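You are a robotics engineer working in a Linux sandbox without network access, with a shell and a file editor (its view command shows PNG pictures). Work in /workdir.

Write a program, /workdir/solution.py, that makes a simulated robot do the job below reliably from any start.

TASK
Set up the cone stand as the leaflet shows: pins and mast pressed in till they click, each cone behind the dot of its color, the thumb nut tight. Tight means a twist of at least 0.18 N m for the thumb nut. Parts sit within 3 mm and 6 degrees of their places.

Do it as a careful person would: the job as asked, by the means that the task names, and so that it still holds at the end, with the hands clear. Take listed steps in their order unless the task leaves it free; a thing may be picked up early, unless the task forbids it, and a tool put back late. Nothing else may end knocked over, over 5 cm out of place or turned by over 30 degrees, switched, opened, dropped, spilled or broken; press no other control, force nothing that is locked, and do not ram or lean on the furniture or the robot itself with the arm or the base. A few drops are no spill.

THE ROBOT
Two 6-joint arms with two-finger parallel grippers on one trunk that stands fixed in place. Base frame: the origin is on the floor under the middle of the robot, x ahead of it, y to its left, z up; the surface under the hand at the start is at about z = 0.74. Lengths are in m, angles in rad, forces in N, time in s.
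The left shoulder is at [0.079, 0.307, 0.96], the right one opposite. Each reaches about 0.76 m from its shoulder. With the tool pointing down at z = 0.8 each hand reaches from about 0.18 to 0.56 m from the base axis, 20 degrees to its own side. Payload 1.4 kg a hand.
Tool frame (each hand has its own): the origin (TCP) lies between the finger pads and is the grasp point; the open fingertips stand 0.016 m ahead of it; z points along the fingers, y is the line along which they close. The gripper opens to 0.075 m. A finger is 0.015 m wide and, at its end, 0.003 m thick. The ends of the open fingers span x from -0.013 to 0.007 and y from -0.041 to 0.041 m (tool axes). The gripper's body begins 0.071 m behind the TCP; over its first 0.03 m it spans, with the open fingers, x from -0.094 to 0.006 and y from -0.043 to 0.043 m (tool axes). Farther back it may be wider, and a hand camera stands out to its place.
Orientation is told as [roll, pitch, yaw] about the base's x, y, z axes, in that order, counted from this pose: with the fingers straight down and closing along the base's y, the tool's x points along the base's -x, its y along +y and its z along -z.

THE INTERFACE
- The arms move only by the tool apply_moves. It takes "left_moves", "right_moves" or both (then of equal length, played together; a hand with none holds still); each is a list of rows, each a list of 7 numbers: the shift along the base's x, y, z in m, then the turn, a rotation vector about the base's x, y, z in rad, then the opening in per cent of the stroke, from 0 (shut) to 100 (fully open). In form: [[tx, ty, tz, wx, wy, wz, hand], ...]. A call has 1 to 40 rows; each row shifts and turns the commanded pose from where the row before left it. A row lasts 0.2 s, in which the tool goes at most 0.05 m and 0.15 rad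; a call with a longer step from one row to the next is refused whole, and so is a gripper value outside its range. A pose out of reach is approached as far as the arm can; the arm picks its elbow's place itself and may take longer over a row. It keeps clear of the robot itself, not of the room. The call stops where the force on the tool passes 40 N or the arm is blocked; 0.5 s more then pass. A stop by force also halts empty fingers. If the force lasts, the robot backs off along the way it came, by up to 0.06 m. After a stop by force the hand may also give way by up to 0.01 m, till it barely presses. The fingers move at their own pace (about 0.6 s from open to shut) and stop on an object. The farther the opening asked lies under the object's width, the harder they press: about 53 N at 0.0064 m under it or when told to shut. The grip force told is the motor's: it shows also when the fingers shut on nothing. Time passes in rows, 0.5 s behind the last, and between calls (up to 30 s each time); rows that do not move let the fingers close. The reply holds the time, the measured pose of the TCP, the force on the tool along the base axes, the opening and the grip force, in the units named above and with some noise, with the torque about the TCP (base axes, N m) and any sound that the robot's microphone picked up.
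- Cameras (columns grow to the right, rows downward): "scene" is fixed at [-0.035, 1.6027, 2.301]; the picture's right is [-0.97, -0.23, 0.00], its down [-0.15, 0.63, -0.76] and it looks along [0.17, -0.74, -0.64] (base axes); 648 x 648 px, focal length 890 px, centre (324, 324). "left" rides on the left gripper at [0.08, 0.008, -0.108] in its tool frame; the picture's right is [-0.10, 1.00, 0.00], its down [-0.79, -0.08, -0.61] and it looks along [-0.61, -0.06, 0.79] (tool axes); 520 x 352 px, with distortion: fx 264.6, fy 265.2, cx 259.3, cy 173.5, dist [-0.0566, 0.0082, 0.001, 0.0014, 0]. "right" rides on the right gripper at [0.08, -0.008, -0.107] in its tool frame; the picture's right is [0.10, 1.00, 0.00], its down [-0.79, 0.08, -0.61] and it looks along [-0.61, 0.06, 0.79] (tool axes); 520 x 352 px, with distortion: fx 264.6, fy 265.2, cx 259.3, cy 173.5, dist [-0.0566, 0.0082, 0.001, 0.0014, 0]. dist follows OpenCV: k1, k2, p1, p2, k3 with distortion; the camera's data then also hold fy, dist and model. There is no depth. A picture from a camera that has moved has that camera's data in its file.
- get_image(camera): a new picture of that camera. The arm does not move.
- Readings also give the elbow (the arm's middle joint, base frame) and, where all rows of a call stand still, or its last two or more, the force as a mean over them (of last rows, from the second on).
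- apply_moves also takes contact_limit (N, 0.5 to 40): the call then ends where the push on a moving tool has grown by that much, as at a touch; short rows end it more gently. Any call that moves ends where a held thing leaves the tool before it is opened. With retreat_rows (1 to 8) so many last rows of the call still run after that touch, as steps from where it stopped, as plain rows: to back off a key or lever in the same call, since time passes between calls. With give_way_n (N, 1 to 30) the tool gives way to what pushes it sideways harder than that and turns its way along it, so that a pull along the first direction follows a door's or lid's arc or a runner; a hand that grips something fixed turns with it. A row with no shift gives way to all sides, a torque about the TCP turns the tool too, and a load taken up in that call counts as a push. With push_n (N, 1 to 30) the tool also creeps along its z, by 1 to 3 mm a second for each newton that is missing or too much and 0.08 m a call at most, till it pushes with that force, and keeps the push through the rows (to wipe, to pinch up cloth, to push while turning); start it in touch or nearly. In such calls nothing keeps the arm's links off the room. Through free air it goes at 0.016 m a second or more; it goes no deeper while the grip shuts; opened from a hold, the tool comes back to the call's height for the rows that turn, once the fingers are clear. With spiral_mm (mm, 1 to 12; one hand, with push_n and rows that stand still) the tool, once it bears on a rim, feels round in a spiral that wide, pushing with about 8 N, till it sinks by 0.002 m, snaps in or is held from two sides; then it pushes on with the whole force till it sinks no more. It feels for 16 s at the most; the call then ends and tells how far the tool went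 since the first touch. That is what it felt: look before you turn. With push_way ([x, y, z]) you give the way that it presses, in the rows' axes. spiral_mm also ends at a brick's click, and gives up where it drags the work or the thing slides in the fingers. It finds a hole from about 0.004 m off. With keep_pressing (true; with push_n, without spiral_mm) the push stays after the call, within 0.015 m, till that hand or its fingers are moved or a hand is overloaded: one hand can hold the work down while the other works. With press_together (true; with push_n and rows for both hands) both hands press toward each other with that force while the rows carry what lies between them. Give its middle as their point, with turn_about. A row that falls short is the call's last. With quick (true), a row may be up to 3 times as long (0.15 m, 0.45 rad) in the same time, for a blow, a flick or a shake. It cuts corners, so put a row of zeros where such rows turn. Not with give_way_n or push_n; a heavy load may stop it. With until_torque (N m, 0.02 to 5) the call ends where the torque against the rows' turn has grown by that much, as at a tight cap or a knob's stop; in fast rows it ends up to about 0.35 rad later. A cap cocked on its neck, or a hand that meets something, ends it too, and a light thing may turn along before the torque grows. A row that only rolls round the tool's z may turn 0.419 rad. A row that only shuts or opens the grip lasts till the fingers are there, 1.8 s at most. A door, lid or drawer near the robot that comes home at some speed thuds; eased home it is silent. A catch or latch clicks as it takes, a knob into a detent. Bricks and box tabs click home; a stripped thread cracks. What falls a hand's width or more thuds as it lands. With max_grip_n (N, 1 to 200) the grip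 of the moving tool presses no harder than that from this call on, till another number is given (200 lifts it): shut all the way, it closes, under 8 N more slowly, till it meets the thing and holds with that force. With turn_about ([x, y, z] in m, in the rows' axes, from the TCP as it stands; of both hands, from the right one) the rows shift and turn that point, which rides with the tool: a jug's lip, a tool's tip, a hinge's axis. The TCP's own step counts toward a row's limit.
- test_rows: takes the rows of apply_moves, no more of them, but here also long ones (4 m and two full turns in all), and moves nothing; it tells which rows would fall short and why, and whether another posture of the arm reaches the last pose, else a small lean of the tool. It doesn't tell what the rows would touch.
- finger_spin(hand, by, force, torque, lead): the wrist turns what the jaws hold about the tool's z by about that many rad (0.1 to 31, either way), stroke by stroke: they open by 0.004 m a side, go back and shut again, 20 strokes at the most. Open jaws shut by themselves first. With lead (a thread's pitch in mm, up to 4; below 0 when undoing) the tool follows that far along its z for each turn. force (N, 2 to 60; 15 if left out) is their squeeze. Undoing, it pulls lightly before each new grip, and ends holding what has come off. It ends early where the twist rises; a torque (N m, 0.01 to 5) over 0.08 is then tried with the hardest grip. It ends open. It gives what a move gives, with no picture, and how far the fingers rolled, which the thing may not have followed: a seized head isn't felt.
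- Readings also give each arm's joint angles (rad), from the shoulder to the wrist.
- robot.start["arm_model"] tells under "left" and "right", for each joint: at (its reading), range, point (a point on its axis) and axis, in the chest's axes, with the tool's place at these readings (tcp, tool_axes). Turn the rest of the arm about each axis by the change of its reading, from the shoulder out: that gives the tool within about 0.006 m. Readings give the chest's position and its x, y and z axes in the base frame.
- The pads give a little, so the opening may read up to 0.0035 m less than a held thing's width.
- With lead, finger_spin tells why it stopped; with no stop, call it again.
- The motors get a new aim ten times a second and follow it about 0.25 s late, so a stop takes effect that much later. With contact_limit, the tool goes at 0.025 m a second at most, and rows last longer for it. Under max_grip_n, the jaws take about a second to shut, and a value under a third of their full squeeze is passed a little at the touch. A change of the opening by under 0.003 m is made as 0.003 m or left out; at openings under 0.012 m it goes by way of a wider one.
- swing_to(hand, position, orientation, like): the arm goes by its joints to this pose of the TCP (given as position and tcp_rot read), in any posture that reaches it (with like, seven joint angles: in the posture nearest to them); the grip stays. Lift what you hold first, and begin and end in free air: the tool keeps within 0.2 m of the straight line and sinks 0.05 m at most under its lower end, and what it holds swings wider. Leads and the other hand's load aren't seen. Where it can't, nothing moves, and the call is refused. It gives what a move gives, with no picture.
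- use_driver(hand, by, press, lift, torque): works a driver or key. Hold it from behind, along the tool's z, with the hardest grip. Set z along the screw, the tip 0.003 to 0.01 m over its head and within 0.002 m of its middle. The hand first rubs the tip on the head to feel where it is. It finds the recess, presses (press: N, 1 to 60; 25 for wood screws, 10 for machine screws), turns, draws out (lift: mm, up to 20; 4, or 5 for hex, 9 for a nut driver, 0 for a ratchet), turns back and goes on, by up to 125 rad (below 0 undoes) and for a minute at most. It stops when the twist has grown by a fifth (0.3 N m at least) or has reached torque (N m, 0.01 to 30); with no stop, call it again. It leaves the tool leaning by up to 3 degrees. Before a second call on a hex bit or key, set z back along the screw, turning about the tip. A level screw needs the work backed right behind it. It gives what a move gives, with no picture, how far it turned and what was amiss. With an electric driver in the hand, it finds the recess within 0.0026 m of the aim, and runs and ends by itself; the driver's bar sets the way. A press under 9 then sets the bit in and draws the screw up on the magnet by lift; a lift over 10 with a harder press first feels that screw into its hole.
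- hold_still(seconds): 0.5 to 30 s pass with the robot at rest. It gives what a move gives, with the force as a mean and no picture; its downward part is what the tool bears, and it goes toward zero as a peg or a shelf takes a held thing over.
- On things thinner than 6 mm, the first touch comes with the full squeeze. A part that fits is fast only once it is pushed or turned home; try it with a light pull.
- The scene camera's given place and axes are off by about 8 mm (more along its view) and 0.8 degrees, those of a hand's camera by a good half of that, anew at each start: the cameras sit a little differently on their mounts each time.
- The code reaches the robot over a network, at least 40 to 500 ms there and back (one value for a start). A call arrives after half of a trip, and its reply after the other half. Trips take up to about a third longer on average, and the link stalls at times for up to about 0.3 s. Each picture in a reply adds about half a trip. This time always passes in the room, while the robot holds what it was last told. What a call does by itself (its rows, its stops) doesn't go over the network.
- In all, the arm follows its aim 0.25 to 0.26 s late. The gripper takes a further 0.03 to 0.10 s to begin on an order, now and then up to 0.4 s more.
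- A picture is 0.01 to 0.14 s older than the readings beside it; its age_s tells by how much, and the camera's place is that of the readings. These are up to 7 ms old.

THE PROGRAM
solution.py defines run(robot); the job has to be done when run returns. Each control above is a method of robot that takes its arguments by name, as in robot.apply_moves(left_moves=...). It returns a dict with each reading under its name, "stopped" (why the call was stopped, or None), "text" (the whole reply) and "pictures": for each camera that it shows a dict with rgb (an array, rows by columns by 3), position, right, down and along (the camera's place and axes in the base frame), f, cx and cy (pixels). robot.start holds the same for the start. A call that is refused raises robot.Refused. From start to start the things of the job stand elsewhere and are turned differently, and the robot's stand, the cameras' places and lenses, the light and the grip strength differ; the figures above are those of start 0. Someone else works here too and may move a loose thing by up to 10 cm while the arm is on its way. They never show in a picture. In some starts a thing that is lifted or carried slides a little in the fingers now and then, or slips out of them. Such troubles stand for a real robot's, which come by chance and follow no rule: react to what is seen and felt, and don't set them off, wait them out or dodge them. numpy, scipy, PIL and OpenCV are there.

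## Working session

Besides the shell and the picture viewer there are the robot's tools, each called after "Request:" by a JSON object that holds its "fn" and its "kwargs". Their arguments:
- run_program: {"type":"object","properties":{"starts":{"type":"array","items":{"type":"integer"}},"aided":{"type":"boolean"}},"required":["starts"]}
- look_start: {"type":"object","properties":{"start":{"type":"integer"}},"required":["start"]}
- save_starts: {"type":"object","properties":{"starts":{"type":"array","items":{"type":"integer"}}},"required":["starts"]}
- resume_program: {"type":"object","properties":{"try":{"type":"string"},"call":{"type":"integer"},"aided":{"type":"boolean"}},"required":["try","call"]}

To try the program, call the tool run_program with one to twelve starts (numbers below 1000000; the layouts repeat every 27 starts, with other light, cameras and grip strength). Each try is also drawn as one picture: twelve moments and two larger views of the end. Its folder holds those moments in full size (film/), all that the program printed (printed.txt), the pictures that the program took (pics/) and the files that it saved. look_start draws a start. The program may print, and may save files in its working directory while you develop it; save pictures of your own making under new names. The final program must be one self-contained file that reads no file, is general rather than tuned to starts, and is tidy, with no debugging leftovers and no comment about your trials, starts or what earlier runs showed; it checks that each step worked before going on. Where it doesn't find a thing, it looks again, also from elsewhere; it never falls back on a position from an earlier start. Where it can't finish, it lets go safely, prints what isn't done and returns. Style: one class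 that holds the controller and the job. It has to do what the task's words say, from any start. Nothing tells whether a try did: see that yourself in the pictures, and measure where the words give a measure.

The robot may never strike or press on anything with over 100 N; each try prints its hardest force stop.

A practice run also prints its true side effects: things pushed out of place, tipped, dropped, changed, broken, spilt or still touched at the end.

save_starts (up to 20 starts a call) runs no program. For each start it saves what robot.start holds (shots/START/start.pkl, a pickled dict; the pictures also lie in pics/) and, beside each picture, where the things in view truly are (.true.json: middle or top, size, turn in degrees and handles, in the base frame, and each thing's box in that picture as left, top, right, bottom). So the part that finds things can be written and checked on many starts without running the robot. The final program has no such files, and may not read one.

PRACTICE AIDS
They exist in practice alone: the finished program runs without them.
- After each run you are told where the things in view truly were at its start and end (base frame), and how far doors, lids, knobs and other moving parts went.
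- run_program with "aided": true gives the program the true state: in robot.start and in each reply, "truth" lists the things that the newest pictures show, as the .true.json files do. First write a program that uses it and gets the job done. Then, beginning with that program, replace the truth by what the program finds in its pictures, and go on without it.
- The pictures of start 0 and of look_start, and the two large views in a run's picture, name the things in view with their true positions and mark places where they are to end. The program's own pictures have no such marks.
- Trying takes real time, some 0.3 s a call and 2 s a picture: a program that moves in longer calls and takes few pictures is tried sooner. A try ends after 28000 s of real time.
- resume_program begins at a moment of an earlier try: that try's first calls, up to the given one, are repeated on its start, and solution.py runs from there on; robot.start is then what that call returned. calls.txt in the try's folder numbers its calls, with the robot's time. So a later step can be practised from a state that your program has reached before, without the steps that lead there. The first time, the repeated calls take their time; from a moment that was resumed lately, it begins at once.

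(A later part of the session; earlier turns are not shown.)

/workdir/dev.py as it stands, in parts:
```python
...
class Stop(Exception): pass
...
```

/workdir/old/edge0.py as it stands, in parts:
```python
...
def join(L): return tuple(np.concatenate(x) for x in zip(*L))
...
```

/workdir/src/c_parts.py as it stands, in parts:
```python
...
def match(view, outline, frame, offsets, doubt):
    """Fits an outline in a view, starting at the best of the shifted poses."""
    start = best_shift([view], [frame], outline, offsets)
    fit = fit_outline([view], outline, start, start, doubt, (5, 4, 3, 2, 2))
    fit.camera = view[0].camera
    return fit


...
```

Request:
{"fn": "run_program", "kwargs": {"starts": [0,1,2,7,8,10,12,13,14,16], "aided": true}}

```text
start 0: the program ran to its end; ended at 1006 s after 632 calls; force stops 0; side effects: cs blue is still touched; picture: runs/024_start0/film.png
truly, at the start (base frame, m): cone stand base middle [0.456, -0.08, 0.762], turned -90.0 degrees; cone holder middle [0.365, 0.287, 0.763], turned -61.0 degrees; yellow thread cone middle [0.487, -0.445, 0.791], turned -176.0 degrees; cone holder middle [0.308, -0.07, 0.755], turned 138.0 degrees; green thread cone middle [0.391, -0.284, 0.791], turned -74.0 degrees; cone holder middle [0.366, 0.202, 0.763], turned 81.0 degrees; red thread cone middle [0.401, -0.452, 0.791], turned -87.0 degrees; cone holder middle [0.272, 0.222, 0.762], turned 167.0 degrees; blue thread cone middle [0.483, -0.317, 0.791], turned 115.0 degrees; thread guide bar middle [0.304, -0.442, 0.756], turned 95.0 degrees; spool pin middle [0.426, 0.324, 0.793], turned -86.0 degrees; spool pin middle [0.43, 0.264, 0.793], turned -86.0 degrees; spool pin middle [0.434, 0.204, 0.793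], turned -86.0 degrees; spool pin middle [0.438, 0.145, 0.793], turned -86.0 degrees; square mast middle [0.509, 0.27, 0.843], turned -86.0 degrees; thumb nut middle [0.511, 0.17, 0.755], turned -86.0 degrees
truly, at the end (base frame, m): cone stand base middle [0.416, -0.084, 0.762], turned -90.0 degrees; yellow thread cone middle [0.401, 0.023, 0.807], turned -118.0 degrees; green thread cone middle [0.401, -0.049, 0.807], turned 0.0 degrees; cone holder middle [0.4, 0.024, 0.776], turned 18.0 degrees; red thread cone middle [0.401, -0.121, 0.807], turned 17.0 degrees; cone holder middle [0.401, -0.193, 0.776], turned 98.0 degrees; blue thread cone middle [0.399, -0.188, 0.906], turned 86.0 degrees; thread guide bar middle [0.304, -0.442, 0.756], turned 95.0 degrees; spool pin middle [0.4, -0.12, 0.79], turned -120.0 degrees; spool pin middle [0.401, -0.192, 0.79], turned -123.0 degrees; square mast middle [0.509, 0.27, 0.843], turned -86.0 degrees; thumb nut middle [0.511, 0.17, 0.755], turned -86.0 degrees; cone stand thread parts board middle [0.413, -0.391, 0.744], turned -87.0 degrees; leaflet middle [0.72, -0.116, 0.873], turned -104.0 degrees; cone stand pin parts board middle [0.412, 0.233, 0.759], turned -86.0 degrees
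Trouble: the fingers did not close on the holder.
Trouble: the base does not show where it was.
Trouble: the base does not show where it was.
Trouble: the base does not show where it was.

start 1: the program ran to its end; ended at 556 s after 306 calls; force stops 0; side effects: cs pin2 is still touched; picture: runs/024_start1/film.png
truly, at the start (base frame, m): cone stand base middle [0.493, -0.142, 0.762], turned -87.0 degrees; cone holder middle [0.348, 0.267, 0.763], turned 160.0 degrees; yellow thread cone middle [0.57, -0.498, 0.791], turned 94.0 degrees; cone holder middle [0.628, 0.099, 0.759], turned -57.0 degrees; green thread cone middle [0.464, -0.377, 0.791], turned -89.0 degrees; cone holder middle [0.447, 0.268, 0.763], turned -83.0 degrees; red thread cone middle [0.455, -0.512, 0.791], turned -89.0 degrees; cone holder middle [0.358, 0.037, 0.761], turned -32.0 degrees; blue thread cone middle [0.546, -0.377, 0.791], turned -3.0 degrees; thread guide bar middle [0.37, -0.453, 0.756], turned -89.0 degrees; spool pin middle [0.499, 0.268, 0.793], turned -92.0 degrees; spool pin middle [0.497, 0.208, 0.793], turned -92.0 degrees; spool pin middle [0.494, 0.148, 0.793], turned -92.0 degrees; spool pin middle [0.492, 0.088, 0.793], turned -92.0 degrees; square mast middle [0.577, 0.205, 0.843], turned -92.0 degrees; thumb nut middle [0.568, 0.105, 0.755], turned -92.0 degrees
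truly, at the end (base frame, m): cone stand base middle [0.413, -0.144, 0.762], turned -87.0 degrees; cone holder middle [0.348, 0.267, 0.763], turned 160.0 degrees; yellow thread cone middle [0.57, -0.498, 0.791], turned 94.0 degrees; cone holder middle [0.628, 0.099, 0.759], turned -57.0 degrees; green thread cone middle [0.464, -0.377, 0.791], turned -89.0 degrees; cone holder middle [0.447, 0.268, 0.763], turned -83.0 degrees; red thread cone middle [0.455, -0.512, 0.791], turned -89.0 degrees; cone holder middle [0.358, 0.037, 0.761], turned -32.0 degrees; blue thread cone middle [0.546, -0.377, 0.791], turned -3.0 degrees; thread guide bar middle [0.37, -0.453, 0.756], turned -89.0 degrees; spool pin middle [0.499, 0.268, 0.793], turned -92.0 degrees; spool pin middle [0.391, -0.037, 0.79], turned -133.0 degrees; spool pin middle [0.396, -0.111, 0.794], turned -122.0 degrees; spool pin middle [0.492, 0.088, 0.793], turned -92.0 degrees; square mast middle [0.577, 0.205, 0.843], turned -92.0 degrees; thumb nut middle [0.568, 0.105, 0.755], turned -92.0 degrees
Trouble: the right arm was stopped: stopped in row 5 (right hand): the arm was blocked; the commanded pose is now the measured one.
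Trouble: the left arm was stopped: stopped in row 3 (left hand): the arm was blocked; the commanded pose is now the measured one.
Trouble: the left arm was stopped: stopped in row 3 (left hand): the arm was blocked; the commanded pose is now the measured one.
Trouble: the left arm was stopped: stopped in row 3 (left hand): the arm was blocked; the commanded pose is now the measured one.

start 2: the program ran to its end; ended at 1901 s after 1105 calls; force stops 0; side effects: cs bar is still touched; picture: runs/024_start2/film.png
truly, at the start (base frame, m): cone stand base middle [0.432, 0.064, 0.762], turned -84.0 degrees; cone holder middle [0.332, 0.592, 0.755], turned 135.0 degrees; yellow thread cone middle [0.521, -0.329, 0.791], turned -73.0 degrees; cone holder middle [0.467, 0.538, 0.76], turned -71.0 degrees; green thread cone middle [0.411, -0.17, 0.791], turned -90.0 degrees; cone holder middle [0.286, 0.162, 0.755], turned -144.0 degrees; red thread cone middle [0.401, -0.305, 0.791], turned -90.0 degrees; cone holder middle [0.375, 0.323, 0.763], turned -14.0 degrees; blue thread cone middle [0.489, -0.147, 0.791], turned -118.0 degrees; thread guide bar middle [0.275, -0.132, 0.755], turned -81.0 degrees; spool pin middle [0.436, 0.475, 0.793], turned -90.0 degrees; spool pin middle [0.436, 0.415, 0.793], turned -90.0 degrees; spool pin middle [0.436, 0.355, 0.793], turned -90.0 degrees; spool pin middle [0.436, 0.295, 0.793], turned -90.0 degrees; square mast middle [0.516, 0.415, 0.843], turned -90.0 degrees; thumb nut middle [0.511, 0.315, 0.755], turned -90.0 degrees
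truly, at the end (base frame, m): cone stand base middle [0.432, 0.064, 0.762], turned -84.0 degrees; yellow thread cone middle [0.407, 0.17, 0.807], turned -23.0 degrees; cone holder middle [0.413, 0.098, 0.776], turned -179.0 degrees; green thread cone middle [0.414, 0.098, 0.807], turned -54.0 degrees; cone holder middle [0.405, 0.17, 0.776], turned -133.0 degrees; red thread cone middle [0.422, 0.026, 0.807], turned -22.0 degrees; blue thread cone middle [0.428, -0.046, 0.807], turned -49.0 degrees; thread guide bar middle [0.474, 0.07, 0.958], turned -83.0 degrees; square mast middle [0.475, 0.069, 0.856], turned -83.0 degrees; thumb nut middle [0.511, 0.315, 0.755], turned -90.0 degrees; leaflet middle [0.701, 0.104, 0.873], turned -94.0 degrees; cone stand thread parts board middle [0.416, -0.245, 0.744], turned -90.0 degrees; cone stand pin parts board middle [0.416, 0.385, 0.759], turned -90.0 degrees
Trouble: the cone has been moved.
Trouble: the base does not show where it was.
Trouble: there is no room to take the bar that way.
Trouble: the bar does not show in the fingers.

start 7: the program ran to its end; ended at 672 s after 386 calls; force stops 0; side effects: cs holder0 is still touched; picture: runs/024_start7/film.png
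truly, at the start (base frame, m): cone stand base middle [0.456, -0.13, 0.762], turned -90.0 degrees; cone holder middle [0.325, 0.361, 0.755], turned -109.0 degrees; yellow thread cone middle [0.482, -0.488, 0.791], turned -174.0 degrees; cone holder middle [0.481, 0.42, 0.755], turned 42.0 degrees; green thread cone middle [0.421, -0.363, 0.791], turned -95.0 degrees; cone holder middle [0.303, -0.203, 0.755], turned -109.0 degrees; red thread cone middle [0.4, -0.497, 0.791], turned -95.0 degrees; cone holder middle [0.293, 0.061, 0.763], turned 45.0 degrees; blue thread cone middle [0.514, -0.339, 0.791], turned -38.0 degrees; thread guide bar middle [0.309, -0.442, 0.756], turned 83.0 degrees; spool pin middle [0.436, 0.275, 0.793], turned -90.0 degrees; spool pin middle [0.436, 0.215, 0.793], turned -90.0 degrees; spool pin middle [0.436, 0.155, 0.793], turned -90.0 degrees; spool pin middle [0.436, 0.095, 0.793], turned -90.0 degrees; square mast middle [0.516, 0.215, 0.843], turned -90.0 degrees; thumb nut middle [0.501, 0.124, 0.755], turned -172.0 degrees
truly, at the end (base frame, m): cone stand base middle [0.415, -0.133, 0.762], turned -89.0 degrees; cone holder middle [0.397, -0.025, 0.776], turned 140.0 degrees; yellow thread cone middle [0.482, -0.488, 0.791], turned -174.0 degrees; cone holder middle [0.399, -0.097, 0.776], turned -16.0 degrees; green thread cone middle [0.421, -0.363, 0.791], turned -95.0 degrees; cone holder middle [0.303, -0.203, 0.755], turned -109.0 degrees; red thread cone middle [0.4, -0.497, 0.791], turned -95.0 degrees; cone holder middle [0.293, 0.061, 0.763], turned 45.0 degrees; blue thread cone middle [0.514, -0.339, 0.791], turned -38.0 degrees; thread guide bar middle [0.309, -0.442, 0.756], turned 83.0 degrees; spool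 pin middle [0.397, -0.025, 0.79], turned -134.0 degrees; spool pin middle [0.4, -0.169, 0.79], turned -114.0 degrees; spool pin middle [0.398, -0.097, 0.79], turned -120.0 degrees; spool pin middle [0.402, -0.241, 0.79], turned -124.0 degrees; square mast middle [0.516, 0.215, 0.843], turned -90.0 degrees; thumb nut middle [0.501, 0.124, 0.755], turned -172.0 degrees
Trouble: the fingers did not close on the holder.
Trouble: the base does not show where it was.
Trouble: the base does not show where it was.
Trouble: the base does not show where it was.

start 8: the program ran to its end; ended at 1157 s after 707 calls; force stops 1, the hardest at 40 N; side effects: cs pin2 is still touched; picture: runs/024_start8/film.png
truly, at the start (base frame, m): cone stand base middle [0.453, 0.02, 0.762], turned -96.0 degrees; cone holder middle [0.239, 0.456, 0.755], turned -132.0 degrees; yellow thread cone middle [0.55, -0.351, 0.791], turned 128.0 degrees; cone holder middle [0.345, 0.546, 0.755], turned -70.0 degrees; green thread cone middle [0.443, -0.219, 0.791], turned -87.0 degrees; cone holder middle [0.595, 0.255, 0.755], turned -62.0 degrees; red thread cone middle [0.44, -0.355, 0.791], turned -87.0 degrees; cone holder middle [0.329, 0.344, 0.763], turned 109.0 degrees; blue thread cone middle [0.534, -0.183, 0.791], turned -171.0 degrees; thread guide bar middle [0.327, -0.308, 0.756], turned 110.0 degrees; spool pin middle [0.436, 0.425, 0.793], turned -90.0 degrees; spool pin middle [0.436, 0.365, 0.793], turned -90.0 degrees; spool pin middle [0.436, 0.305, 0.793], turned -90.0 degrees; spool pin middle [0.436, 0.245, 0.793], turned -90.0 degrees; square mast middle [0.516, 0.365, 0.843], turned -90.0 degrees; thumb nut middle [0.511, 0.265, 0.755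], turned -90.0 degrees
truly, at the end (base frame, m): cone stand base middle [0.37, 0.116, 0.767], turned -127.0 degrees; yellow thread cone middle [0.55, -0.351, 0.791], turned 128.0 degrees; cone holder middle [0.345, 0.546, 0.755], turned -70.0 degrees; green thread cone middle [0.443, -0.219, 0.791], turned -87.0 degrees; cone holder middle [0.605, 0.257, 0.755], turned -70.0 degrees; red thread cone middle [0.44, -0.355, 0.791], turned -87.0 degrees; cone holder middle [0.344, 0.351, 0.763], turned 116.0 degrees; blue thread cone middle [0.534, -0.183, 0.791], turned -171.0 degrees; thread guide bar middle [0.327, -0.308, 0.756], turned 110.0 degrees; spool pin middle [0.422, 0.211, 0.797], turned -157.0 degrees; spool pin middle [0.293, 0.038, 0.793], turned 173.0 degrees; spool pin middle [0.363, 0.068, 0.805], turned -111.0 degrees; spool pin middle [0.462, 0.266, 0.793], turned -116.0 degrees; square mast middle [0.528, 0.393, 0.843], turned -84.0 degrees; thumb nut middle [0.533, 0.292, 0.755], turned -84.0 degrees; cone stand thread parts board middle [0.452, -0.294, 0.744], turned -87.0 degrees
Trouble: the left arm was stopped: stopped in row 3 (left hand): the force on the tool passed its limit at 40 N (the readings are from after the stop); the commanded pose is now the measured one.
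Trouble: the nut has been moved.
Trouble: the base does not show where it was.
Trouble: the pin does not go in.

start 10: the program ran to its end; ended at 1893 s after 1027 calls; force stops 1, the hardest at 40 N; side effects: cs nut is still touched; picture: runs/024_start10/film.png
truly, at the start (base frame, m): cone stand base middle [0.414, 0.006, 0.762], turned -89.0 degrees; cone holder middle [0.236, 0.521, 0.755], turned 116.0 degrees; yellow thread cone middle [0.454, -0.371, 0.791], turned -91.0 degrees; cone holder middle [0.23, 0.077, 0.755], turned 36.0 degrees; green thread cone middle [0.348, -0.215, 0.791], turned 114.0 degrees; cone holder middle [0.281, 0.219, 0.763], turned -179.0 degrees; red thread cone middle [0.354, -0.359, 0.791], turned -91.0 degrees; cone holder middle [0.358, 0.541, 0.755], turned 16.0 degrees; blue thread cone middle [0.479, -0.205, 0.791], turned 26.0 degrees; thread guide bar middle [0.234, -0.098, 0.753], turned 106.0 degrees; spool pin middle [0.402, 0.416, 0.793], turned -89.0 degrees; spool pin middle [0.403, 0.356, 0.793], turned -89.0 degrees; spool pin middle [0.404, 0.296, 0.793], turned -89.0 degrees; spool pin middle [0.405, 0.236, 0.793], turned -89.0 degrees; square mast middle [0.483, 0.358, 0.843], turned -89.0 degrees; thumb nut middle [0.48, 0.258, 0.755], turned -89.0 degrees
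truly, at the end (base frame, m): cone stand base middle [0.414, 0.006, 0.762], turned -89.0 degrees; cone holder middle [0.396, 0.113, 0.776], turned 95.0 degrees; yellow thread cone middle [0.396, 0.113, 0.807], turned -29.0 degrees; cone holder middle [0.401, -0.103, 0.776], turned -15.0 degrees; green thread cone middle [0.398, 0.041, 0.807], turned 179.0 degrees; cone holder middle [0.397, 0.041, 0.776], turned 164.0 degrees; red thread cone middle [0.4, -0.031, 0.807], turned 2.0 degrees; cone holder middle [0.399, -0.03, 0.776], turned -120.0 degrees; blue thread cone middle [0.402, -0.104, 0.807], turned 76.0 degrees; thread guide bar middle [0.575, 0.039, 0.751], turned 90.0 degrees; spool pin middle [0.4, -0.102, 0.79], turned -144.0 degrees; spool pin middle [0.395, 0.113, 0.79], turned -134.0 degrees; square mast middle [0.457, 0.007, 0.856], turned -89.0 degrees; thumb nut middle [0.472, 0.008, 0.986], turned -47.0 degrees; leaflet middle [0.682, 0.058, 0.873], turned -91.0 degrees; cone stand thread parts board middle [0.37, -0.3, 0.744], turned -91.0 degrees
Trouble: the bar does not show in the fingers.
Trouble: a pose is out of the right arm's reach.
Trouble: the nut is not where it was.
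Trouble: the bar does not show where it was.

start 12: the program ran to its end; ended at 1620 s after 1067 calls; force stops 0; side effects: cs bar is still touched; picture: runs/024_start12/film.png
truly, at the start (base frame, m): cone stand base middle [0.496, 0.02, 0.762], turned -86.0 degrees; cone holder middle [0.518, 0.553, 0.755], turned -132.0 degrees; yellow thread cone middle [0.561, -0.362, 0.791], turned -89.0 degrees; cone holder middle [0.353, 0.477, 0.76], turned 46.0 degrees; green thread cone middle [0.469, -0.218, 0.791], turned -89.0 degrees; cone holder middle [0.35, 0.081, 0.755], turned -163.0 degrees; red thread cone middle [0.461, -0.353, 0.791], turned -89.0 degrees; cone holder middle [0.592, 0.429, 0.763], turned 11.0 degrees; blue thread cone middle [0.575, -0.222, 0.791], turned -92.0 degrees; thread guide bar middle [0.306, -0.376, 0.748], turned -91.0 degrees; spool pin middle [0.495, 0.416, 0.793], turned -89.0 degrees; spool pin middle [0.496, 0.356, 0.793], turned -89.0 degrees; spool pin middle [0.496, 0.296, 0.793], turned -89.0 degrees; spool pin middle [0.497, 0.236, 0.793], turned -89.0 degrees; square mast middle [0.576, 0.357, 0.843], turned -89.0 degrees; thumb nut middle [0.572, 0.257, 0.755], turned -89.0 degrees
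truly, at the end (base frame, m): cone stand base middle [0.41, 0.139, 0.762], turned -77.0 degrees; yellow thread cone middle [0.37, 0.242, 0.807], turned -9.0 degrees; cone holder middle [0.387, 0.171, 0.776], turned -55.0 degrees; green thread cone middle [0.387, 0.171, 0.807], turned -14.0 degrees; cone holder middle [0.403, 0.101, 0.776], turned -167.0 degrees; red thread cone middle [0.403, 0.102, 0.807], turned -2.0 degrees; cone holder middle [0.42, 0.03, 0.776], turned -47.0 degrees; blue thread cone middle [0.42, 0.031, 0.807], turned -22.0 degrees; thread guide bar middle [0.316, -0.378, 0.748], turned -92.0 degrees; square mast middle [0.452, 0.149, 0.856], turned -78.0 degrees; thumb nut middle [0.567, 0.342, 0.755], turned -98.0 degrees; cone stand thread parts board middle [0.475, -0.293, 0.744], turned -89.0 degrees; cone stand pin parts board middle [0.485, 0.429, 0.759], turned -99.0 degrees; doll quilt middle [0.691, -0.532, 0.759], its own corners [[0.667, -0.574, 0.741], [0.602, -0.521, 0.741], [0.823, -0.532, 0.741], [0.775, -0.647, 0.741]], 26% lying open
Trouble: the left arm was stopped: stopped in row 1 (left hand): the arm was blocked; the commanded pose is now the measured one.
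Trouble: the mast does not go in.
Trouble: the left arm was stopped: stopped in row 3 (left hand): the arm was blocked; the commanded pose is now the measured one.
Trouble: the left arm was stopped: stopped in row 3 (left hand): the arm was blocked; the commanded pose is now the measured one.

start 13: the program ran to its end; ended at 784 s after 454 calls; force stops 0; side effects: cs holder1 is still touched; picture: runs/024_start13/film.png
truly, at the start (base frame, m): cone stand base middle [0.551, -0.037, 0.762], turned -90.0 degrees; cone holder middle [0.527, 0.444, 0.76], turned -133.0 degrees; yellow thread cone middle [0.601, -0.415, 0.791], turned -90.0 degrees; cone holder middle [0.36, 0.337, 0.759], turned 109.0 degrees; green thread cone middle [0.511, -0.27, 0.791], turned -90.0 degrees; cone holder middle [0.667, 0.273, 0.759], turned -87.0 degrees; red thread cone middle [0.501, -0.405, 0.791], turned -90.0 degrees; cone holder middle [0.418, -0.113, 0.755], turned 131.0 degrees; blue thread cone middle [0.608, -0.275, 0.791], turned 167.0 degrees; thread guide bar middle [0.359, -0.323, 0.748], turned 89.0 degrees; spool pin middle [0.548, 0.379, 0.793], turned -101.0 degrees; spool pin middle [0.537, 0.32, 0.793], turned -101.0 degrees; spool pin middle [0.526, 0.261, 0.793], turned -101.0 degrees; spool pin middle [0.515, 0.202, 0.793], turned -101.0 degrees; square mast middle [0.616, 0.305, 0.843], turned -101.0 degrees; thumb nut middle [0.592, 0.208, 0.755], turned -101.0 degrees
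truly, at the end (base frame, m): cone stand base middle [0.421, -0.041, 0.762], turned -91.0 degrees; cone holder middle [0.405, -0.077, 0.776], turned 109.0 degrees; yellow thread cone middle [0.601, -0.415, 0.791], turned -90.0 degrees; cone holder middle [0.408, 0.067, 0.776], turned -1.0 degrees; green thread cone middle [0.511, -0.27, 0.791], turned -90.0 degrees; cone holder middle [0.667, 0.273, 0.759], turned -86.0 degrees; red thread cone middle [0.501, -0.405, 0.791], turned -90.0 degrees; cone holder middle [0.406, -0.004, 0.776], turned 112.0 degrees; blue thread cone middle [0.608, -0.275, 0.791], turned 167.0 degrees; thread guide bar middle [0.359, -0.323, 0.748], turned 89.0 degrees; spool pin middle [0.406, -0.005, 0.79], turned -146.0 degrees; spool pin middle [0.408, 0.067, 0.79], turned -136.0 degrees; spool pin middle [0.402, -0.149, 0.79], turned -151.0 degrees; spool pin middle [0.404, -0.077, 0.79], turned -136.0 degrees; square mast middle [0.615, 0.305, 0.843], turned -101.0 degrees; thumb nut middle [0.592, 0.208, 0.755], turned -101.0 degrees
Trouble: the base does not show where it was.
Trouble: the base does not show where it was.
Trouble: the base does not show where it was.
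Trouble: the base does not show where it was.

start 14: the program ran to its end; ended at 154 s after 90 calls; force stops 0; side effects: cs bar on the floor; picture: runs/024_start14/film.png
truly, at the start (base frame, m): cone stand base middle [0.557, -0.089, 0.762], turned -87.0 degrees; cone holder middle [0.435, 0.278, 0.763], turned -113.0 degrees; yellow thread cone middle [0.622, -0.458, 0.791], turned 79.0 degrees; cone holder middle [0.411, 0.058, 0.755], turned 44.0 degrees; green thread cone middle [0.526, -0.326, 0.791], turned -89.0 degrees; cone holder middle [0.491, 0.462, 0.755], turned 84.0 degrees; red thread cone middle [0.52, -0.461, 0.791], turned -89.0 degrees; cone holder middle [0.392, -0.111, 0.755], turned -146.0 degrees; blue thread cone middle [0.62, -0.301, 0.791], turned 125.0 degrees; thread guide bar middle [0.379, -0.337, 0.753], turned -76.0 degrees; spool pin middle [0.536, 0.325, 0.793], turned -90.0 degrees; spool pin middle [0.536, 0.265, 0.793], turned -90.0 degrees; spool pin middle [0.536, 0.205, 0.793], turned -90.0 degrees; spool pin middle [0.536, 0.145, 0.793], turned -90.0 degrees; square mast middle [0.616, 0.265, 0.843], turned -90.0 degrees; thumb nut middle [0.595, 0.17, 0.755], turned -30.0 degrees
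truly, at the end (base frame, m): cone stand base middle [0.557, -0.089, 0.762], turned -87.0 degrees; cone holder middle [0.435, 0.278, 0.763], turned -113.0 degrees; yellow thread cone middle [0.622, -0.458, 0.791], turned 79.0 degrees; cone holder middle [0.411, 0.058, 0.755], turned 44.0 degrees; green thread cone middle [0.526, -0.326, 0.791], turned -89.0 degrees; cone holder middle [0.491, 0.462, 0.755], turned 84.0 degrees; red thread cone middle [0.52, -0.461, 0.791], turned -89.0 degrees; cone holder middle [0.392, -0.111, 0.755], turned -146.0 degrees; blue thread cone middle [0.62, -0.301, 0.791], turned 125.0 degrees; thread guide bar middle [0.309, 0.049, 0.008], turned 64.0 degrees; spool pin middle [0.536, 0.325, 0.793], turned -90.0 degrees; spool pin middle [0.536, 0.265, 0.793], turned -90.0 degrees; spool pin middle [0.536, 0.205, 0.793], turned -90.0 degrees; spool pin middle [0.536, 0.145, 0.793], turned -90.0 degrees; square mast middle [0.616, 0.265, 0.843], turned -90.0 degrees; thumb nut middle [0.595, 0.17, 0.755], turned -30.0 degrees
CRASH TypeError("'NoneType' object is not subscriptable")

start 16: the program ran to its end; ended at 1160 s after 617 calls; force stops 1, the hardest at 40 N; side effects: none; picture: runs/024_start16/film.png
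truly, at the start (base frame, m): cone stand base middle [0.43, 0.013, 0.762], turned -90.0 degrees; cone holder middle [0.563, 0.183, 0.759], turned -173.0 degrees; yellow thread cone middle [0.514, -0.371, 0.791], turned -94.0 degrees; cone holder middle [0.358, 0.519, 0.755], turned -176.0 degrees; green thread cone middle [0.435, -0.22, 0.791], turned -94.0 degrees; cone holder middle [0.234, 0.082, 0.755], turned 148.0 degrees; red thread cone middle [0.415, -0.354, 0.791], turned -94.0 degrees; cone holder middle [0.62, 0.406, 0.755], turned -4.0 degrees; blue thread cone middle [0.524, -0.267, 0.791], turned 31.0 degrees; thread guide bar middle [0.261, -0.172, 0.748], turned -90.0 degrees; spool pin middle [0.436, 0.425, 0.793], turned -90.0 degrees; spool pin middle [0.436, 0.365, 0.793], turned -90.0 degrees; spool pin middle [0.436, 0.305, 0.793], turned -90.0 degrees; spool pin middle [0.436, 0.245, 0.793], turned -90.0 degrees; square mast middle [0.516, 0.365, 0.843], turned -90.0 degrees; thumb nut middle [0.511, 0.265, 0.755], turned -90.0 degrees
truly, at the end (base frame, m): cone stand base middle [0.433, 0.012, 0.762], turned -91.0 degrees; cone holder middle [0.419, 0.12, 0.776], turned -171.0 degrees; yellow thread cone middle [0.419, 0.119, 0.807], turned -33.0 degrees; cone holder middle [0.416, -0.023, 0.776], turned 64.0 degrees; green thread cone middle [0.418, 0.05, 0.807], turned -38.0 degrees; cone holder middle [0.418, 0.049, 0.776], turned -9.0 degrees; red thread cone middle [0.416, -0.022, 0.807], turned -9.0 degrees; cone holder middle [0.415, -0.096, 0.776], turned -65.0 degrees; blue thread cone middle [0.415, -0.097, 0.807], turned 100.0 degrees; thread guide bar middle [0.261, -0.172, 0.748], turned -90.0 degrees; spool pin middle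 [0.419, 0.121, 0.79], turned -136.0 degrees; square mast middle [0.452, -0.053, 0.767], turned -83.0 degrees; thumb nut middle [0.511, 0.265, 0.755], turned -90.0 degrees; cone stand pin parts board middle [0.416, 0.335, 0.759], turned -90.0 degrees; cone stand thread parts board middle [0.434, -0.295, 0.744], turned -94.0 degrees; leaflet middle [0.74, 0.029, 0.873], turned -94.0 degrees
Trouble: the fingers did not close on the holder.
Trouble: the base does not show where it was.
Trouble: the base does not show where it was.
Trouble: the left arm was stopped: out of reach.
```

```bash
cd /workdir && cat > sm.py <<'E'
import sys,re,glob
# one line per delivery: strokes, measures, presses; troubles in full
for run in sorted(sum([glob.glob(f'runs/{a}') for a in sys.argv[1:]],[]),key=lambda r:(r[5:8],int(r.split('start')[1]))):
    print('==',run[5:]);cur=None;out=[]
    def flush():
        global cur
        if cur: out.append(f"{cur['k']}@{cur['n']}:m{cur['m']}p{cur['p']}"+(f"w{cur['w']}" if cur['w'] else '')+cur['e'])
        cur=None
    lastpress=False
    for l in open(run+'/log.txt'):
        m=re.match(r'\[(\d+) t(\d+)\] *(.*)',l)
        if not m: continue
        n,t,x=m.groups()
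        if x.startswith('GRASP'): flush();w=x.split();cur=dict(k=w[1][:4]+('L' if 'left' in w else 'R')+w[w.index('lean')+1],n=n,m=0,p=0,w=0,e='')
        elif x.startswith('DELIVER') and not cur: cur=dict(k='+'+x.split()[1][:4],n=n,m=0,p=0,w=0,e='')
        if x.startswith('DELIVER') and 'None' in x: cur['e']+='>ground'
        if cur and x.startswith('measure'): cur['m']+=1;cur['p']+=lastpress
        if cur and x.startswith('swing'): cur['w']+=1
        if not x.startswith(('wide','fit','>>')): lastpress=x.startswith('press')
        if x.startswith(('TROUBLE','CRASH')) and 'Stop()' not in x: flush();out.append(f"\n   !{n} t{t} "+re.sub(r"RuntimeError|'|; the commanded pose is now the measured one|:\d+",'',x[8:])[:170]+'\n  ')
        if x.startswith('>>') and 'heard' in x and 'snap' not in x: out.append(f'<{n} {x[3:40]}>')
    flush();print('  ',' '.join(out),'end t',t)
E
python3 sm.py '024_*'
```

```text
== 024_start0
   sockR10@65:m0p0 pinL25@83:m6p1 pinL25@131:m9p2 pinL25@194:m5p1 pinR32@235:m20p7 holdL20@331:m4p1 holdL12@362:m5p1 holdR12@398:m4p1 holdR35@428:m0p0 
   !439 t650 (the fingers did not close on the holder) [fit_next, take, grasp, grasp]
   holdR35@447:m4p1 coneR15@478:m5p1 coneR15@512:m4p1 coneR15@541:m5p1 coneR15@575:m1p0 
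   !591 t911 (the base does not show where it was) [fit_next, deliver, deliver, measure, measure]
   +cone@598:m1p0 
   !607 t945 (the base does not show where it was) [fit_next, deliver, deliver, line_up, measure, measure]
   +cone@615:m0p0 
   !620 t978 (the base does not show where it was) [fit_next, deliver, deliver, measure, measure]
   +cone@627:m0p0 
   !632 t1006 (the base does not show where it was) [fit_next, deliver, deliver, measure, measure]
   end t 1006
== 024_start1
   sockR20@65:m0p0 
   !79 t151 (the right arm was stopped: stopped in row 5 (right hand): the arm was blocked) [fit_next, bring_base_near, pull_base, pull_base, drag, bear, follow, send]
   sockR10@87:m0p0 pinL38@107:m9p2 
   !158 t276 (the left arm was stopped: stopped in row 3 (left hand): the arm was blocked) [fit_next, deliver, deliver, press_home, press, press, bear, follow, send]
   +pin@166:m4p1 pinL38@195:m5p1 
   !230 t407 (the left arm was stopped: stopped in row 3 (left hand): the arm was blocked) [fit_next, deliver, deliver, press_home, press, press, bear, follow, send]
   +pin@238:m5p1 
   !267 t479 (the left arm was stopped: stopped in row 3 (left hand): the arm was blocked) [fit_next, deliver, deliver, press_home, press, press, bear, follow, send]
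   +pin@275:m5p1 
   !306 t556 (the left arm was stopped: stopped in row 3 (left hand): the arm was blocked) [fit_next, deliver, deliver, press_home, press, press, bear, follow, send]
   end t 556
== 024_start2
   pinL25@65:m4p1 pinL25@97:m8p2 pinL25@146:m5p1 pinL25@184:m5p1 holdL20@221:m4p1 holdL12@251:m4p1 holdL12@283:m4p1 holdL12@314:m4p1 coneR42@345:m0p0 
   !349 t577 (the cone has been moved) [fit_next, take, grasp, grasp, sight, check_surroundings]
   coneR42@361:m4p1 coneR30@389:m4p1 coneR23@419:m7p2 coneR15@468:m2p0 
   !487 t824 (the base does not show where it was) [fit_next, deliver, deliver, line_up, measure, measure]
   +cone@495:m6p2 mastL18@529:m4p1 barL23@569:m0p0 
   !577 t976 (there is no room to take the bar that way) [fit_next, take, grasp, grasp, sight]
   barL15@585:m4p0>ground barL30@612:m42p8 
   !900 t1563 (the bar does not show in the fingers) [fit_next, deliver, deliver, line_up, measure, measure]
   +bar@908:m29p8 end t 1901
== 024_start7
   sockR10@65:m0p0 pinL32@85:m4p1 pinL25@119:m5p1 pinL25@160:m4p1 pinR25@196:m4p1 holdL20@229:m4p1 holdL12@259:m0p0 
   !268 t458 (the fingers did not close on the holder) [fit_next, take, grasp, grasp]
   holdL12@276:m4p0 
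   !307 t518 (the base does not show where it was) [fit_next, deliver, deliver, measure, measure]
   +hold@315:m3p0 
   !338 t575 (the base does not show where it was) [fit_next, deliver, deliver, measure, measure]
   +hold@346:m2p0 
   !362 t624 (the base does not show where it was) [fit_next, deliver, deliver, measure, measure]
   +hold@370:m2p0 
   !386 t671 (the base does not show where it was) [fit_next, deliver, deliver, measure, measure]
   end t 671
== 024_start8
   pinL25@67:m4p1 pinL25@104:m5p1 
   !141 t254 (the left arm was stopped: stopped in row 3 (left hand): the force on the tool passed its limit at 40 N (the readings are from after the stop)) [fit_next, deliver, delive
   <147 heard: pop> +pin@149:m14p4 pinL25@224:m0p0 
   !228 t400 (the nut has been moved) [fit_next, take, grasp, grasp, sight, check_surroundings]
   pinL25@241:m1p0 
   !257 t449 (the base does not show where it was) [fit_next, deliver, deliver, measure, measure]
   +pin@264:m45p11 
   !469 t781 (the pin does not go in) [fit_next, deliver, deliver]
   +pin@477:m48p11 
   !707 t1156 (the pin does not go in) [fit_next, deliver, deliver]
   end t 1156
== 024_start10
   pinL25@65:m5p1 pinL25@102:m4p1 pinL25@139:m6p1 pinL25@186:m4p1 holdL12@221:m4p1 holdL12@252:m4p1 holdL12@283:m4p1 holdR3@315:m4p1 coneR30@349:m5p1 coneR15@386:m5p1 coneR15@420:m5p1 coneR15@452:m4p1 mastL25@483:m19p4 barR40@629:m29p7 
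   !833 t1476 (the bar does not show in the fingers) [fit_next, deliver, deliver, measure, measure]
   +bar@841:m1p0 
   !848 t1520 ("a pose is out of the right arms reach") [fit_next, deliver, deliver, line_up, travel, joints_for]
   +bar@855:m3p0>ground <982 heard: thud> barL35@871:m15p3 nutL44@985:m0p0 
   !989 t1812 (the nut is not where it was) [fit_next, take, grasp, grasp, sight]
   nutL44@1000:m1p0 
   !1015 t1858 (the bar does not show where it was) [fit_next, deliver, deliver, measure, measure]
   +nut@1022:m0p0 
   !1027 t1892 (the bar does not show where it was) [fit_next, deliver, deliver, measure, measure]
   end t 1892
== 024_start12
   holdL12@65:m3p0>ground sockL35@85:m0p0 pinL25@105:m4p1 pinL25@140:m5p1 pinL25@179:m7p2 pinL25@228:m8p2 holdL28@276:m4p1 holdL12@308:m4p1 holdL12@339:m4p1 holdL20@367:m5p1 coneR30@401:m4p1 coneR15@430:m4p1 coneR15@458:m4p1 coneR15@486:m4p1 mastL31@515:m24p8 
   !682 t1049 (the left arm was stopped: stopped in row 1 (left hand): the arm was blocked) [fit_next, deliver, deliver, press_home, press, press, bear, follow, send]
   <688 heard: pop> +mast@690:m28p11 
   !881 t1325 (the mast does not go in) [fit_next, deliver, deliver]
   +mast@889:m4p1 
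   !927 t1403 (the left arm was stopped: stopped in row 3 (left hand): the arm was blocked) [fit_next, deliver, deliver, press_home, press, press, bear, follow, send]
   +mast@935:m6p2 
   !985 t1493 (the left arm was stopped: stopped in row 3 (left hand): the arm was blocked) [fit_next, deliver, deliver, press_home, press, press, bear, follow, send]
   +mast@993:m8p2 barR15@1056:m0p0 
   !1067 t1620 (the fingers did not close on the bar) [fit_next, take, grasp, grasp]
   end t 1620
== 024_start13
   holdL28@69:m3p0>ground sockR41@88:m0p0 pinL32@112:m7p1 pinL25@159:m4p1 pinL25@193:m6p2 pinL25@235:m4p1 holdL20@266:m5p1 holdL12@299:m4p1 holdL12@330:m4p0 
   !359 t595 (the base does not show where it was) [fit_next, deliver, deliver, measure, measure]
   +hold@367:m2p0 
   !382 t641 (the base does not show where it was) [fit_next, deliver, deliver, measure, measure]
   +hold@390:m2p0 
   !406 t688 (the base does not show where it was) [fit_next, deliver, deliver, measure, measure]
   +hold@414:m2p0 
   !429 t734 (the base does not show where it was) [fit_next, deliver, deliver, measure, measure]
   +hold@437:m2p0 
   !454 t783 (the base does not show where it was) [fit_next, deliver, deliver, measure, measure]
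   end t 783
== 024_start14
   <88 heard: thud> barR15@69:m3p0>ground 
   !90 t154 TypeError("NoneType object is not subscriptable") [fit_next, bring_base_near, balls_at, carry]
   
   !90 t154 aceback (most recent call last):
   end t 154
== 024_start16
   pinL25@65:m4p1 pinL25@103:m4p1 pinL25@136:m5p1 pinL25@175:m4p1 holdL12@211:m4p1 holdL28@240:m0p0 
   !250 t468 (the fingers did not close on the holder) [fit_next, take, grasp, grasp]
   holdL28@258:m5p1 holdR46@292:m5p1 holdL46@329:m3p0 
   !356 t671 (the base does not show where it was) [fit_next, deliver, deliver, measure, measure]
   +hold@364:m2p0 
   !379 t725 (the base does not show where it was) [fit_next, deliver, deliver, measure, measure]
   +hold@387:m3p1 coneR30@410:m4p1 coneR23@442:m6p1 coneR15@479:m5p1 coneR15@512:m4p1 <607 heard: pop> <608 heard: thud> mastL25@544:m8p2 
   !609 t1139 (the left arm was stopped: out of reach) [fit_next, deliver, deliver, release, slide, follow, send]
   
   !617 t1159 ValueError(max() iterable argument is empty) [fit_next, next_plan]
   end t 1159
```

```bash
cd /workdir && for r in runs/024_*; do echo $r $(stat -c %y $r/solution.py | cut -c12-19) $(stat -c %y $r/cp_01_pin.pkl | cut -c12-19) $(stat -c %y $r/log.txt | cut -c12-19) $(stat -c %y $r/film.png | cut -c12-19) pics $(ls $r/pics/*.png | wc -l) $(tail -1 $r/calls.txt) $(grep checkpoint $r/log.txt | tail -1 | grep -o 'cpu.*'); done; du -sh runs; df -h /workdir | tail -1
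```

```text
runs/024_start0 22:56:28 22:58:20 23:18:13 00:00:00 pics 244 632 1006.0 s get_image cpu 113
runs/024_start1 22:55:54 22:58:01 23:08:40 00:00:00 pics 106 306 556.3 s apply_moves cpu 32
runs/024_start10 22:56:11 22:58:21 00:16:40 00:00:00 pics 407 1027 1892.9 s get_image cpu 235
runs/024_start12 22:56:12 22:58:14 23:51:54 00:00:00 pics 426 1067 1619.9 s apply_moves cpu 179
runs/024_start13 22:55:54 22:58:05 23:14:48 00:00:00 pics 170 454 784.0 s get_image cpu 63
runs/024_start14 22:56:10 22:58:14 22:59:00 00:00:00 pics 42 90 154.3 s get_image cpu 15
runs/024_start16 22:56:27 22:58:33 23:23:49 00:00:00 pics 233 617 1159.8 s get_image cpu 118
runs/024_start2 22:55:53 22:57:56 00:15:00 00:00:00 pics 452 1105 1901.1 s apply_moves cpu 123
runs/024_start7 22:56:11 22:58:16 23:10:57 00:00:00 pics 138 386 671.5 s get_image cpu 51
runs/024_start8 22:55:54 22:58:02 23:34:21 00:00:00 pics 288 707 1157.0 s get_image cpu 42
1.4G	runs
/dev/vda        252G  2.8G   79G   4% /
```

```bash
cd /workdir && lg(){ awk -v a=$2 -v b=$3 '{n=substr($1,2)+0} n>=a&&n<=b' runs/$1/log.txt | grep -v -e stroke | cut -c1-${4:-190}; }; declare -f lg > lg.sh; lg 024_start14 65 90; lg 024_start16 544 612
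```

```text
[69 t119] base [562.  -64.9 740. ] yaw 6.0 tilt 0.0 ['yellow', 'green', 'red', 'blue']
[69 t119]   base  [562.  -64.9 740. ] yaw 6.0 tilt 0.0
[69 t119]   socket  [604.8 -60.4 761. ] yaw 6.0 tilt 0.0
[69 t119]   rack  [523.6 256.4 746.6] yaw 2.9 tilt 0.3
[69 t119]   block  [602.  290.4 746.7] yaw 2.9 tilt 0.3
[69 t119]   pin  [519.1 346.3 751.1] yaw 2.9 tilt 0.3
[69 t119]   pin  [522.1 286.3 750.7] yaw 2.9 tilt 0.3
[69 t119]   pin  [525.2 226.4 750.4] yaw 2.9 tilt 0.3
[69 t119]   pin  [528.2 166.5 750.1] yaw 2.9 tilt 0.3
[69 t119]   mast  [602.  290.4 746.7] yaw 2.9 tilt 0.3
[69 t119]   cone yellow [ 642.4 -429.5  745.9] yaw -90.3 tilt 0.6
[69 t119]   cone green [ 540.1 -302.9  747.3] yaw -90.1 tilt 0.6
[69 t119]   cone red [ 540.2 -437.2  747.5] yaw -90.3 tilt 0.6
[69 t119]   cone blue [ 633.5 -275.2  745.2] yaw -90.0 tilt 0.4
[69 t119]   bar  [ 395.1 -321.2  741.9] yaw 16.7 tilt 9.2
[69 t119]   holder  [419.8 295.5 744.7] yaw -90.5 tilt 0.3
[69 t119]   holder  [464.  480.5 741.2] yaw -90.1 tilt 0.2
[69 t119]   holder  [394.2 -94.4 741.5] yaw -89.9 tilt 0.4
[69 t119]   holder  [404.6  75.  741.4] yaw -90.2 tilt 0.6
[69 t119]   nut  [588.7 199.3 743.9] yaw -89.9 tilt 2.8
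[69 t119] checkpoint 01_pin call 69 cpu 15
[69 t119] GRASP bar  right az 270 lean 15 follow 1 roll 0 ease 0.93 [ 395.1 -321.2  741.9] yaw 16.7 tilt 9.2
[73 t128]   fit sight bar 0.98 d [ 4.1 -0.7  3.6] z 745.6 tilt 11.5
[75 t130]   fit sight bar 0.96 d [ 0.8 -1.8 -1.2] z 744.3 tilt 9.9
[77 t132]   fit sight bar 0.87 d [-0.6  1.5  2.3] z 746.6 tilt 9.5
[80 t136]   shut 21.7
[82 t138] measure bar [0] [0.92] grip [-0.2  0.4 -1.2 -0.2  0.9 -0.4]
[82 t138] DELIVER bar None [268.  56. 740.] yaw 0.0 tilt 0.0
[83 t148]   lookouts []
[84 t148] measure bar [0] [0.93] grip [-0.   0.7  0.7  0.2 -0.7  0.1]
[84 t148]     at [-1.1 -0.4 36.5] ERR [-1.2  5.   2.5] tilt 0.9/1
[86 t150] measure bar [0] [0.95] grip [ 0.2 -0.4 -0.3 -0.2 -0.4 -0. ]
[86 t150]     at [0.6 2.2 4.1] ERR [0.6 3.4 1.1] tilt 0.6/1
[87 t152]   press 0 w0.0 aim -3.0 at [ 0.2  1.  -2. ] rot [-0.1  0.4 -0.1] F [1.5 0.1 0.8]
[88 t153]    >> heard: thud
[90 t154]   fit confirm bar 0.14 d [7.8 3.4 0. ] z 740.0 tilt 0.7
[90 t154]   placed 
[90 t154] TROUBLE TypeError("'NoneType' object is not subscriptable") ['fit_next:1897', 'bring_base_near:1828', 'balls_at:656', 'carry:66']
[90 t154] CRASH Traceback (most recent call last):
[544 t1037] confirm cone [1, 0] 0.89 [-2.4 -1.9  2.4 -0.2  0.   1.8]
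[544 t1037]   placed ERR [1.  1.  0.5] tilt 0.0/0
[544 t1037] checkpoint 13_mast call 544 cpu 118
[544 t1037] GRASP mast  left az 0 lean 25 follow 1 roll 0 ease 0.87 [503.7 365.6 748.8] yaw -0.1 tilt 0.0
[548 t1048]   fit sight mast 0.89 d [ 1.1  2.8 -1. ] z 747.9 tilt 0.4
[550 t1050]   fit sight mast 0.87 d [ 1.8 -1.6 -0.6] z 747.3 tilt 0.5
[552 t1052]   fit sight mast 0.91 d [-1.5  1.8 -1.1] z 746.2 tilt 0.8
[554 t1056]   shut 11.2
[556 t1058] measure mast [0] [0.92] grip [-1.   0.5  0.1  0.2  0.5  0. ]
[556 t1058] DELIVER mast base [464.4  13.2 761. ] yaw 0.0 tilt 0.0
[557 t1062]   lookouts [array([  39.1, -287.4,  135.2]), array([-120.7, -295. ,  207. ])]
[562 t1070] measure mast [1, 1, 0] [0.9, 0.88] grip [ 0.4 -3.3  2.8 -0.2 -1.2 -0.1]
[562 t1070]     at [-3.7 -6.4 60.2] ERR [-1.7 -1.8  1.1] tilt 1.2/1
[570 t1083] measure mast [0, 1, 0] [0.9, 0.96] grip [ 0.2  2.9 -4.8  0.   0.2  0.1]
[570 t1083]     at [ 0.9  3.1 21.4] ERR [ 0.1  1.2 -2.6] tilt 0.2/0
[576 t1092] measure mast [1, 0, 0] [0.93, 0.96] grip [ 0.3 -0.4  2.  -0.1  0.   0.1]
[576 t1092]     at [ 0.9  0.3 30. ] ERR [ 0.9  1.2 -1. ] tilt 0.0/0
[577 t1095]   press 0 w0.0 aim 22.0 at [ 0.9 -2.3 23.3] rot [-0.3 -0.2  0. ] F [10.3 -9.   3.6]
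[578 t1096]   press 0 w0.0 aim 15.3 at [ 1.9 -0.7 23. ] rot [-0.5 -0.6 -0.1] F [ 4.9 -5.9  2.3]
[579 t1098]   press 2 w0.8 aim 15.0 at [ 0.5 -1.3 21.5] rot [-0.4 -0.5  0.1] F [ 2.4 -2.4  7.1]
[583 t1101] measure mast [0, 1, 0] [0.92, 0.95] grip [ 0.8  0.1 -1.3  0.  -0.1  0.1]
[583 t1101]     at [ 1.4 -1.2 20.1] ERR [ 0.5  0.4 -3.9] tilt 0.7/1
[589 t1109] measure mast [1, 0, 0] [0.93, 0.95] grip [-1.8 -1.5 -2.7 -0.   0.2 -0. ]
[589 t1109]     at [-2.1 -1.4 25.6] ERR [ 0.1 -0.3 -5.4] tilt 0.2/0
[595 t1118] measure mast [0, 1, 0] [0.89, 0.92] grip [-0.1  0.5 -1.8 -0.   0.  -0.1]
[595 t1118]     at [ 0.5  1.1 23.5] ERR [-0.6 -0.1 -6.5] tilt 0.1/0
[596 t1121]   press 0 w0.0 aim 15.5 at [-1.1 -1.8 15.9] rot [-0.1  0.  -0.2] F [ 5.1 -5.  -0.2]
[597 t1122]   press 0 w0.0 aim 2.0 at [0.8 0.1 1.1] rot [-0.1 -0.1  0.1] F [10.2 -8.5  1.1]
[601 t1125] measure mast [1, 0, 0] [0.87, 0.99] grip [0.9 1.3 1.1 0.1 0.1 0. ]
[601 t1125]     at [0.5 2.3 1. ] ERR [ 0.8  2.  -5. ] tilt 0.2/0
[602 t1128]   press 9 w0.0 aim 0.0 at [-4.3  1.7 -7. ] rot [0.3 0.7 0.4] F [-3.   2.8  4. ]
[603 t1129]   press 15 w0.0 aim -8.0 at [-4.   0.6 -8. ] rot [-0.1  0.4 -0.1] F [ 5.  -3.5 16.3]
[604 t1131]   press 20 w0.0 aim -9.0 at [ -4.7   1.3 -10.5] rot [ 0.4  1.  -0.2] F [-2.   1.7 19.6]
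[605 t1132]   press 25 w0.0 aim -11.5 at [ -7.8   4.4 -13.1] rot [0.4 1.1 0. ] F [ 1.6 -0.7 23.4]
[606 t1134]    >> heard: snap
[606 t1134]   press 30 w0.0 aim -14.1 at [-10.6   4.1 -20.4] rot [ 0.8  1.9 -0.3] F [-3.6  2.4 27.7]
[607 t1136]    >> heard: pop
[607 t1136]   press 0 w0.0 aim -1.0 at [109.8 -65.5 108.6] rot [-10.9 -17.7   0.2] F [-8.1  6.  -6.8]
[608 t1137]    >> heard: thud
[609 t1139]    >> left hand out of reach, approached as far as the arm can: row 3 (row 3: the arm is stretched; short by 0.008 m and 0.017 rad)
[609 t1139] TROUBLE RuntimeError('the left arm was stopped: out of reach') ['fit_next:1906', 'deliver:2054', 'deliver:1686', 'release:1791', 'slide:977', 'follow:968', 'send:917']
[609 t1139] recover
```

```bash
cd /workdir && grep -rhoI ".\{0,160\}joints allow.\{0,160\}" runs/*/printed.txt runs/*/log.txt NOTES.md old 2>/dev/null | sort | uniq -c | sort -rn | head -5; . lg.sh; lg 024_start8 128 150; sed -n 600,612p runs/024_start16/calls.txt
```

```text
      1 left joints allow a turn about the tool's z of: [2.094, -2.269]
      1         extra=[l for l in r['text'].split('\n') if not l.startswith(('time_s','left_','right_','chest')) and 'joints allow' not in l]
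[130 t239] measure pin [1, 1] [0.89, 0.86] grip [ 0.3  0.2 -0.2 -0.1  0.4 -0.1]
[130 t239]     at [ 0.3 -0.9 14. ] ERR [ 0.7 -1.3  0. ] tilt 0.4/1
[131 t241]   press 0 w0.0 aim 6.0 at [ 0.9 -0.1  8.3] rot [-0.2  0.1  0.3] F [ 0.7 -1.2  3.4]
[132 t242]   press 0 w0.0 aim 1.0 at [-0.2 -1.2  7.6] rot [-0.1 -0.   0. ] F [ 1.4 -1.2  6.8]
[133 t244]   press 2 w0.8 aim 1.0 at [1.5 0.1 7. ] rot [ 0.  -0.1  0.3] F [-1.9  0.7  7.3]
[134 t246]   press 3 w1.6 aim 1.0 at [ 0.2 -1.2  5. ] rot [ 0.2 -0.3 -0.3] F [-1.3  1.4  6.8]
[135 t248]   press 4 w2.4 aim 1.0 at [ 1.  -0.1  4.7] rot [-0.1 -0.2  0.7] F [ 1.4 -2.4  8.4]
[137 t248] measure pin [1, 1] [0.91, 1.0] grip [ 0.3 -0.6  0.6 -0.1 -0.2 -0.1]
[137 t248]     at [ 0.5 -0.8  5.3] ERR [ 0.7 -0.6  0.3] tilt 0.5/0
[138 t250]   press 9 w0.0 aim 4.3 at [-0.6 -0.7  4.4] rot [-0.   0.3  0.1] F [0.4 0.4 9.1]
[139 t252]   press 15 w0.0 aim 3.4 at [-0.4  1.4  2.8] rot [0.1 0.3 0. ] F [-1.1  0.1 14.1]
[140 t253]   press 20 w0.0 aim 1.8 at [-1.3  3.3 -0.1] rot [0.  0.8 0.1] F [-2.9  0.4 22.3]
[141 t254]    >> heard: snap | stopped in row 3 (left hand): the force on the tool passed its limit at 40 N (the readings are from after the stop); the commanded pose is now the measured one
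[141 t254]   press 25 w0.0 aim -1.1 at [-0.3 -1.8  0.6] rot [-0.1 -0.3 -0. ] F [1.7 0.8 1.8]
[141 t254] TROUBLE RuntimeError('the left arm was stopped: stopped in row 3 (left hand): the force on the tool passed its limit at 40 N (the readings are from after the stop); the commanded 
[141 t254] recover
[147 t271]    >> heard: pop
[149 t275] DELIVER pin base [363.5 136.8 749. ] yaw -7.6 tilt 0.0
600 1125.2 s get_image
601 1125.8 s get_image
602 1127.7 s apply_moves
603 1129.1 s apply_moves
604 1130.6 s apply_moves
605 1132.0 s apply_moves
606 1133.5 s apply_moves
607 1136.0 s apply_moves
608 1137.3 s apply_moves
609 1139.0 s apply_moves
610 1140.4 s apply_moves
611 1141.7 s apply_moves
612 1147.4 s apply_moves
```

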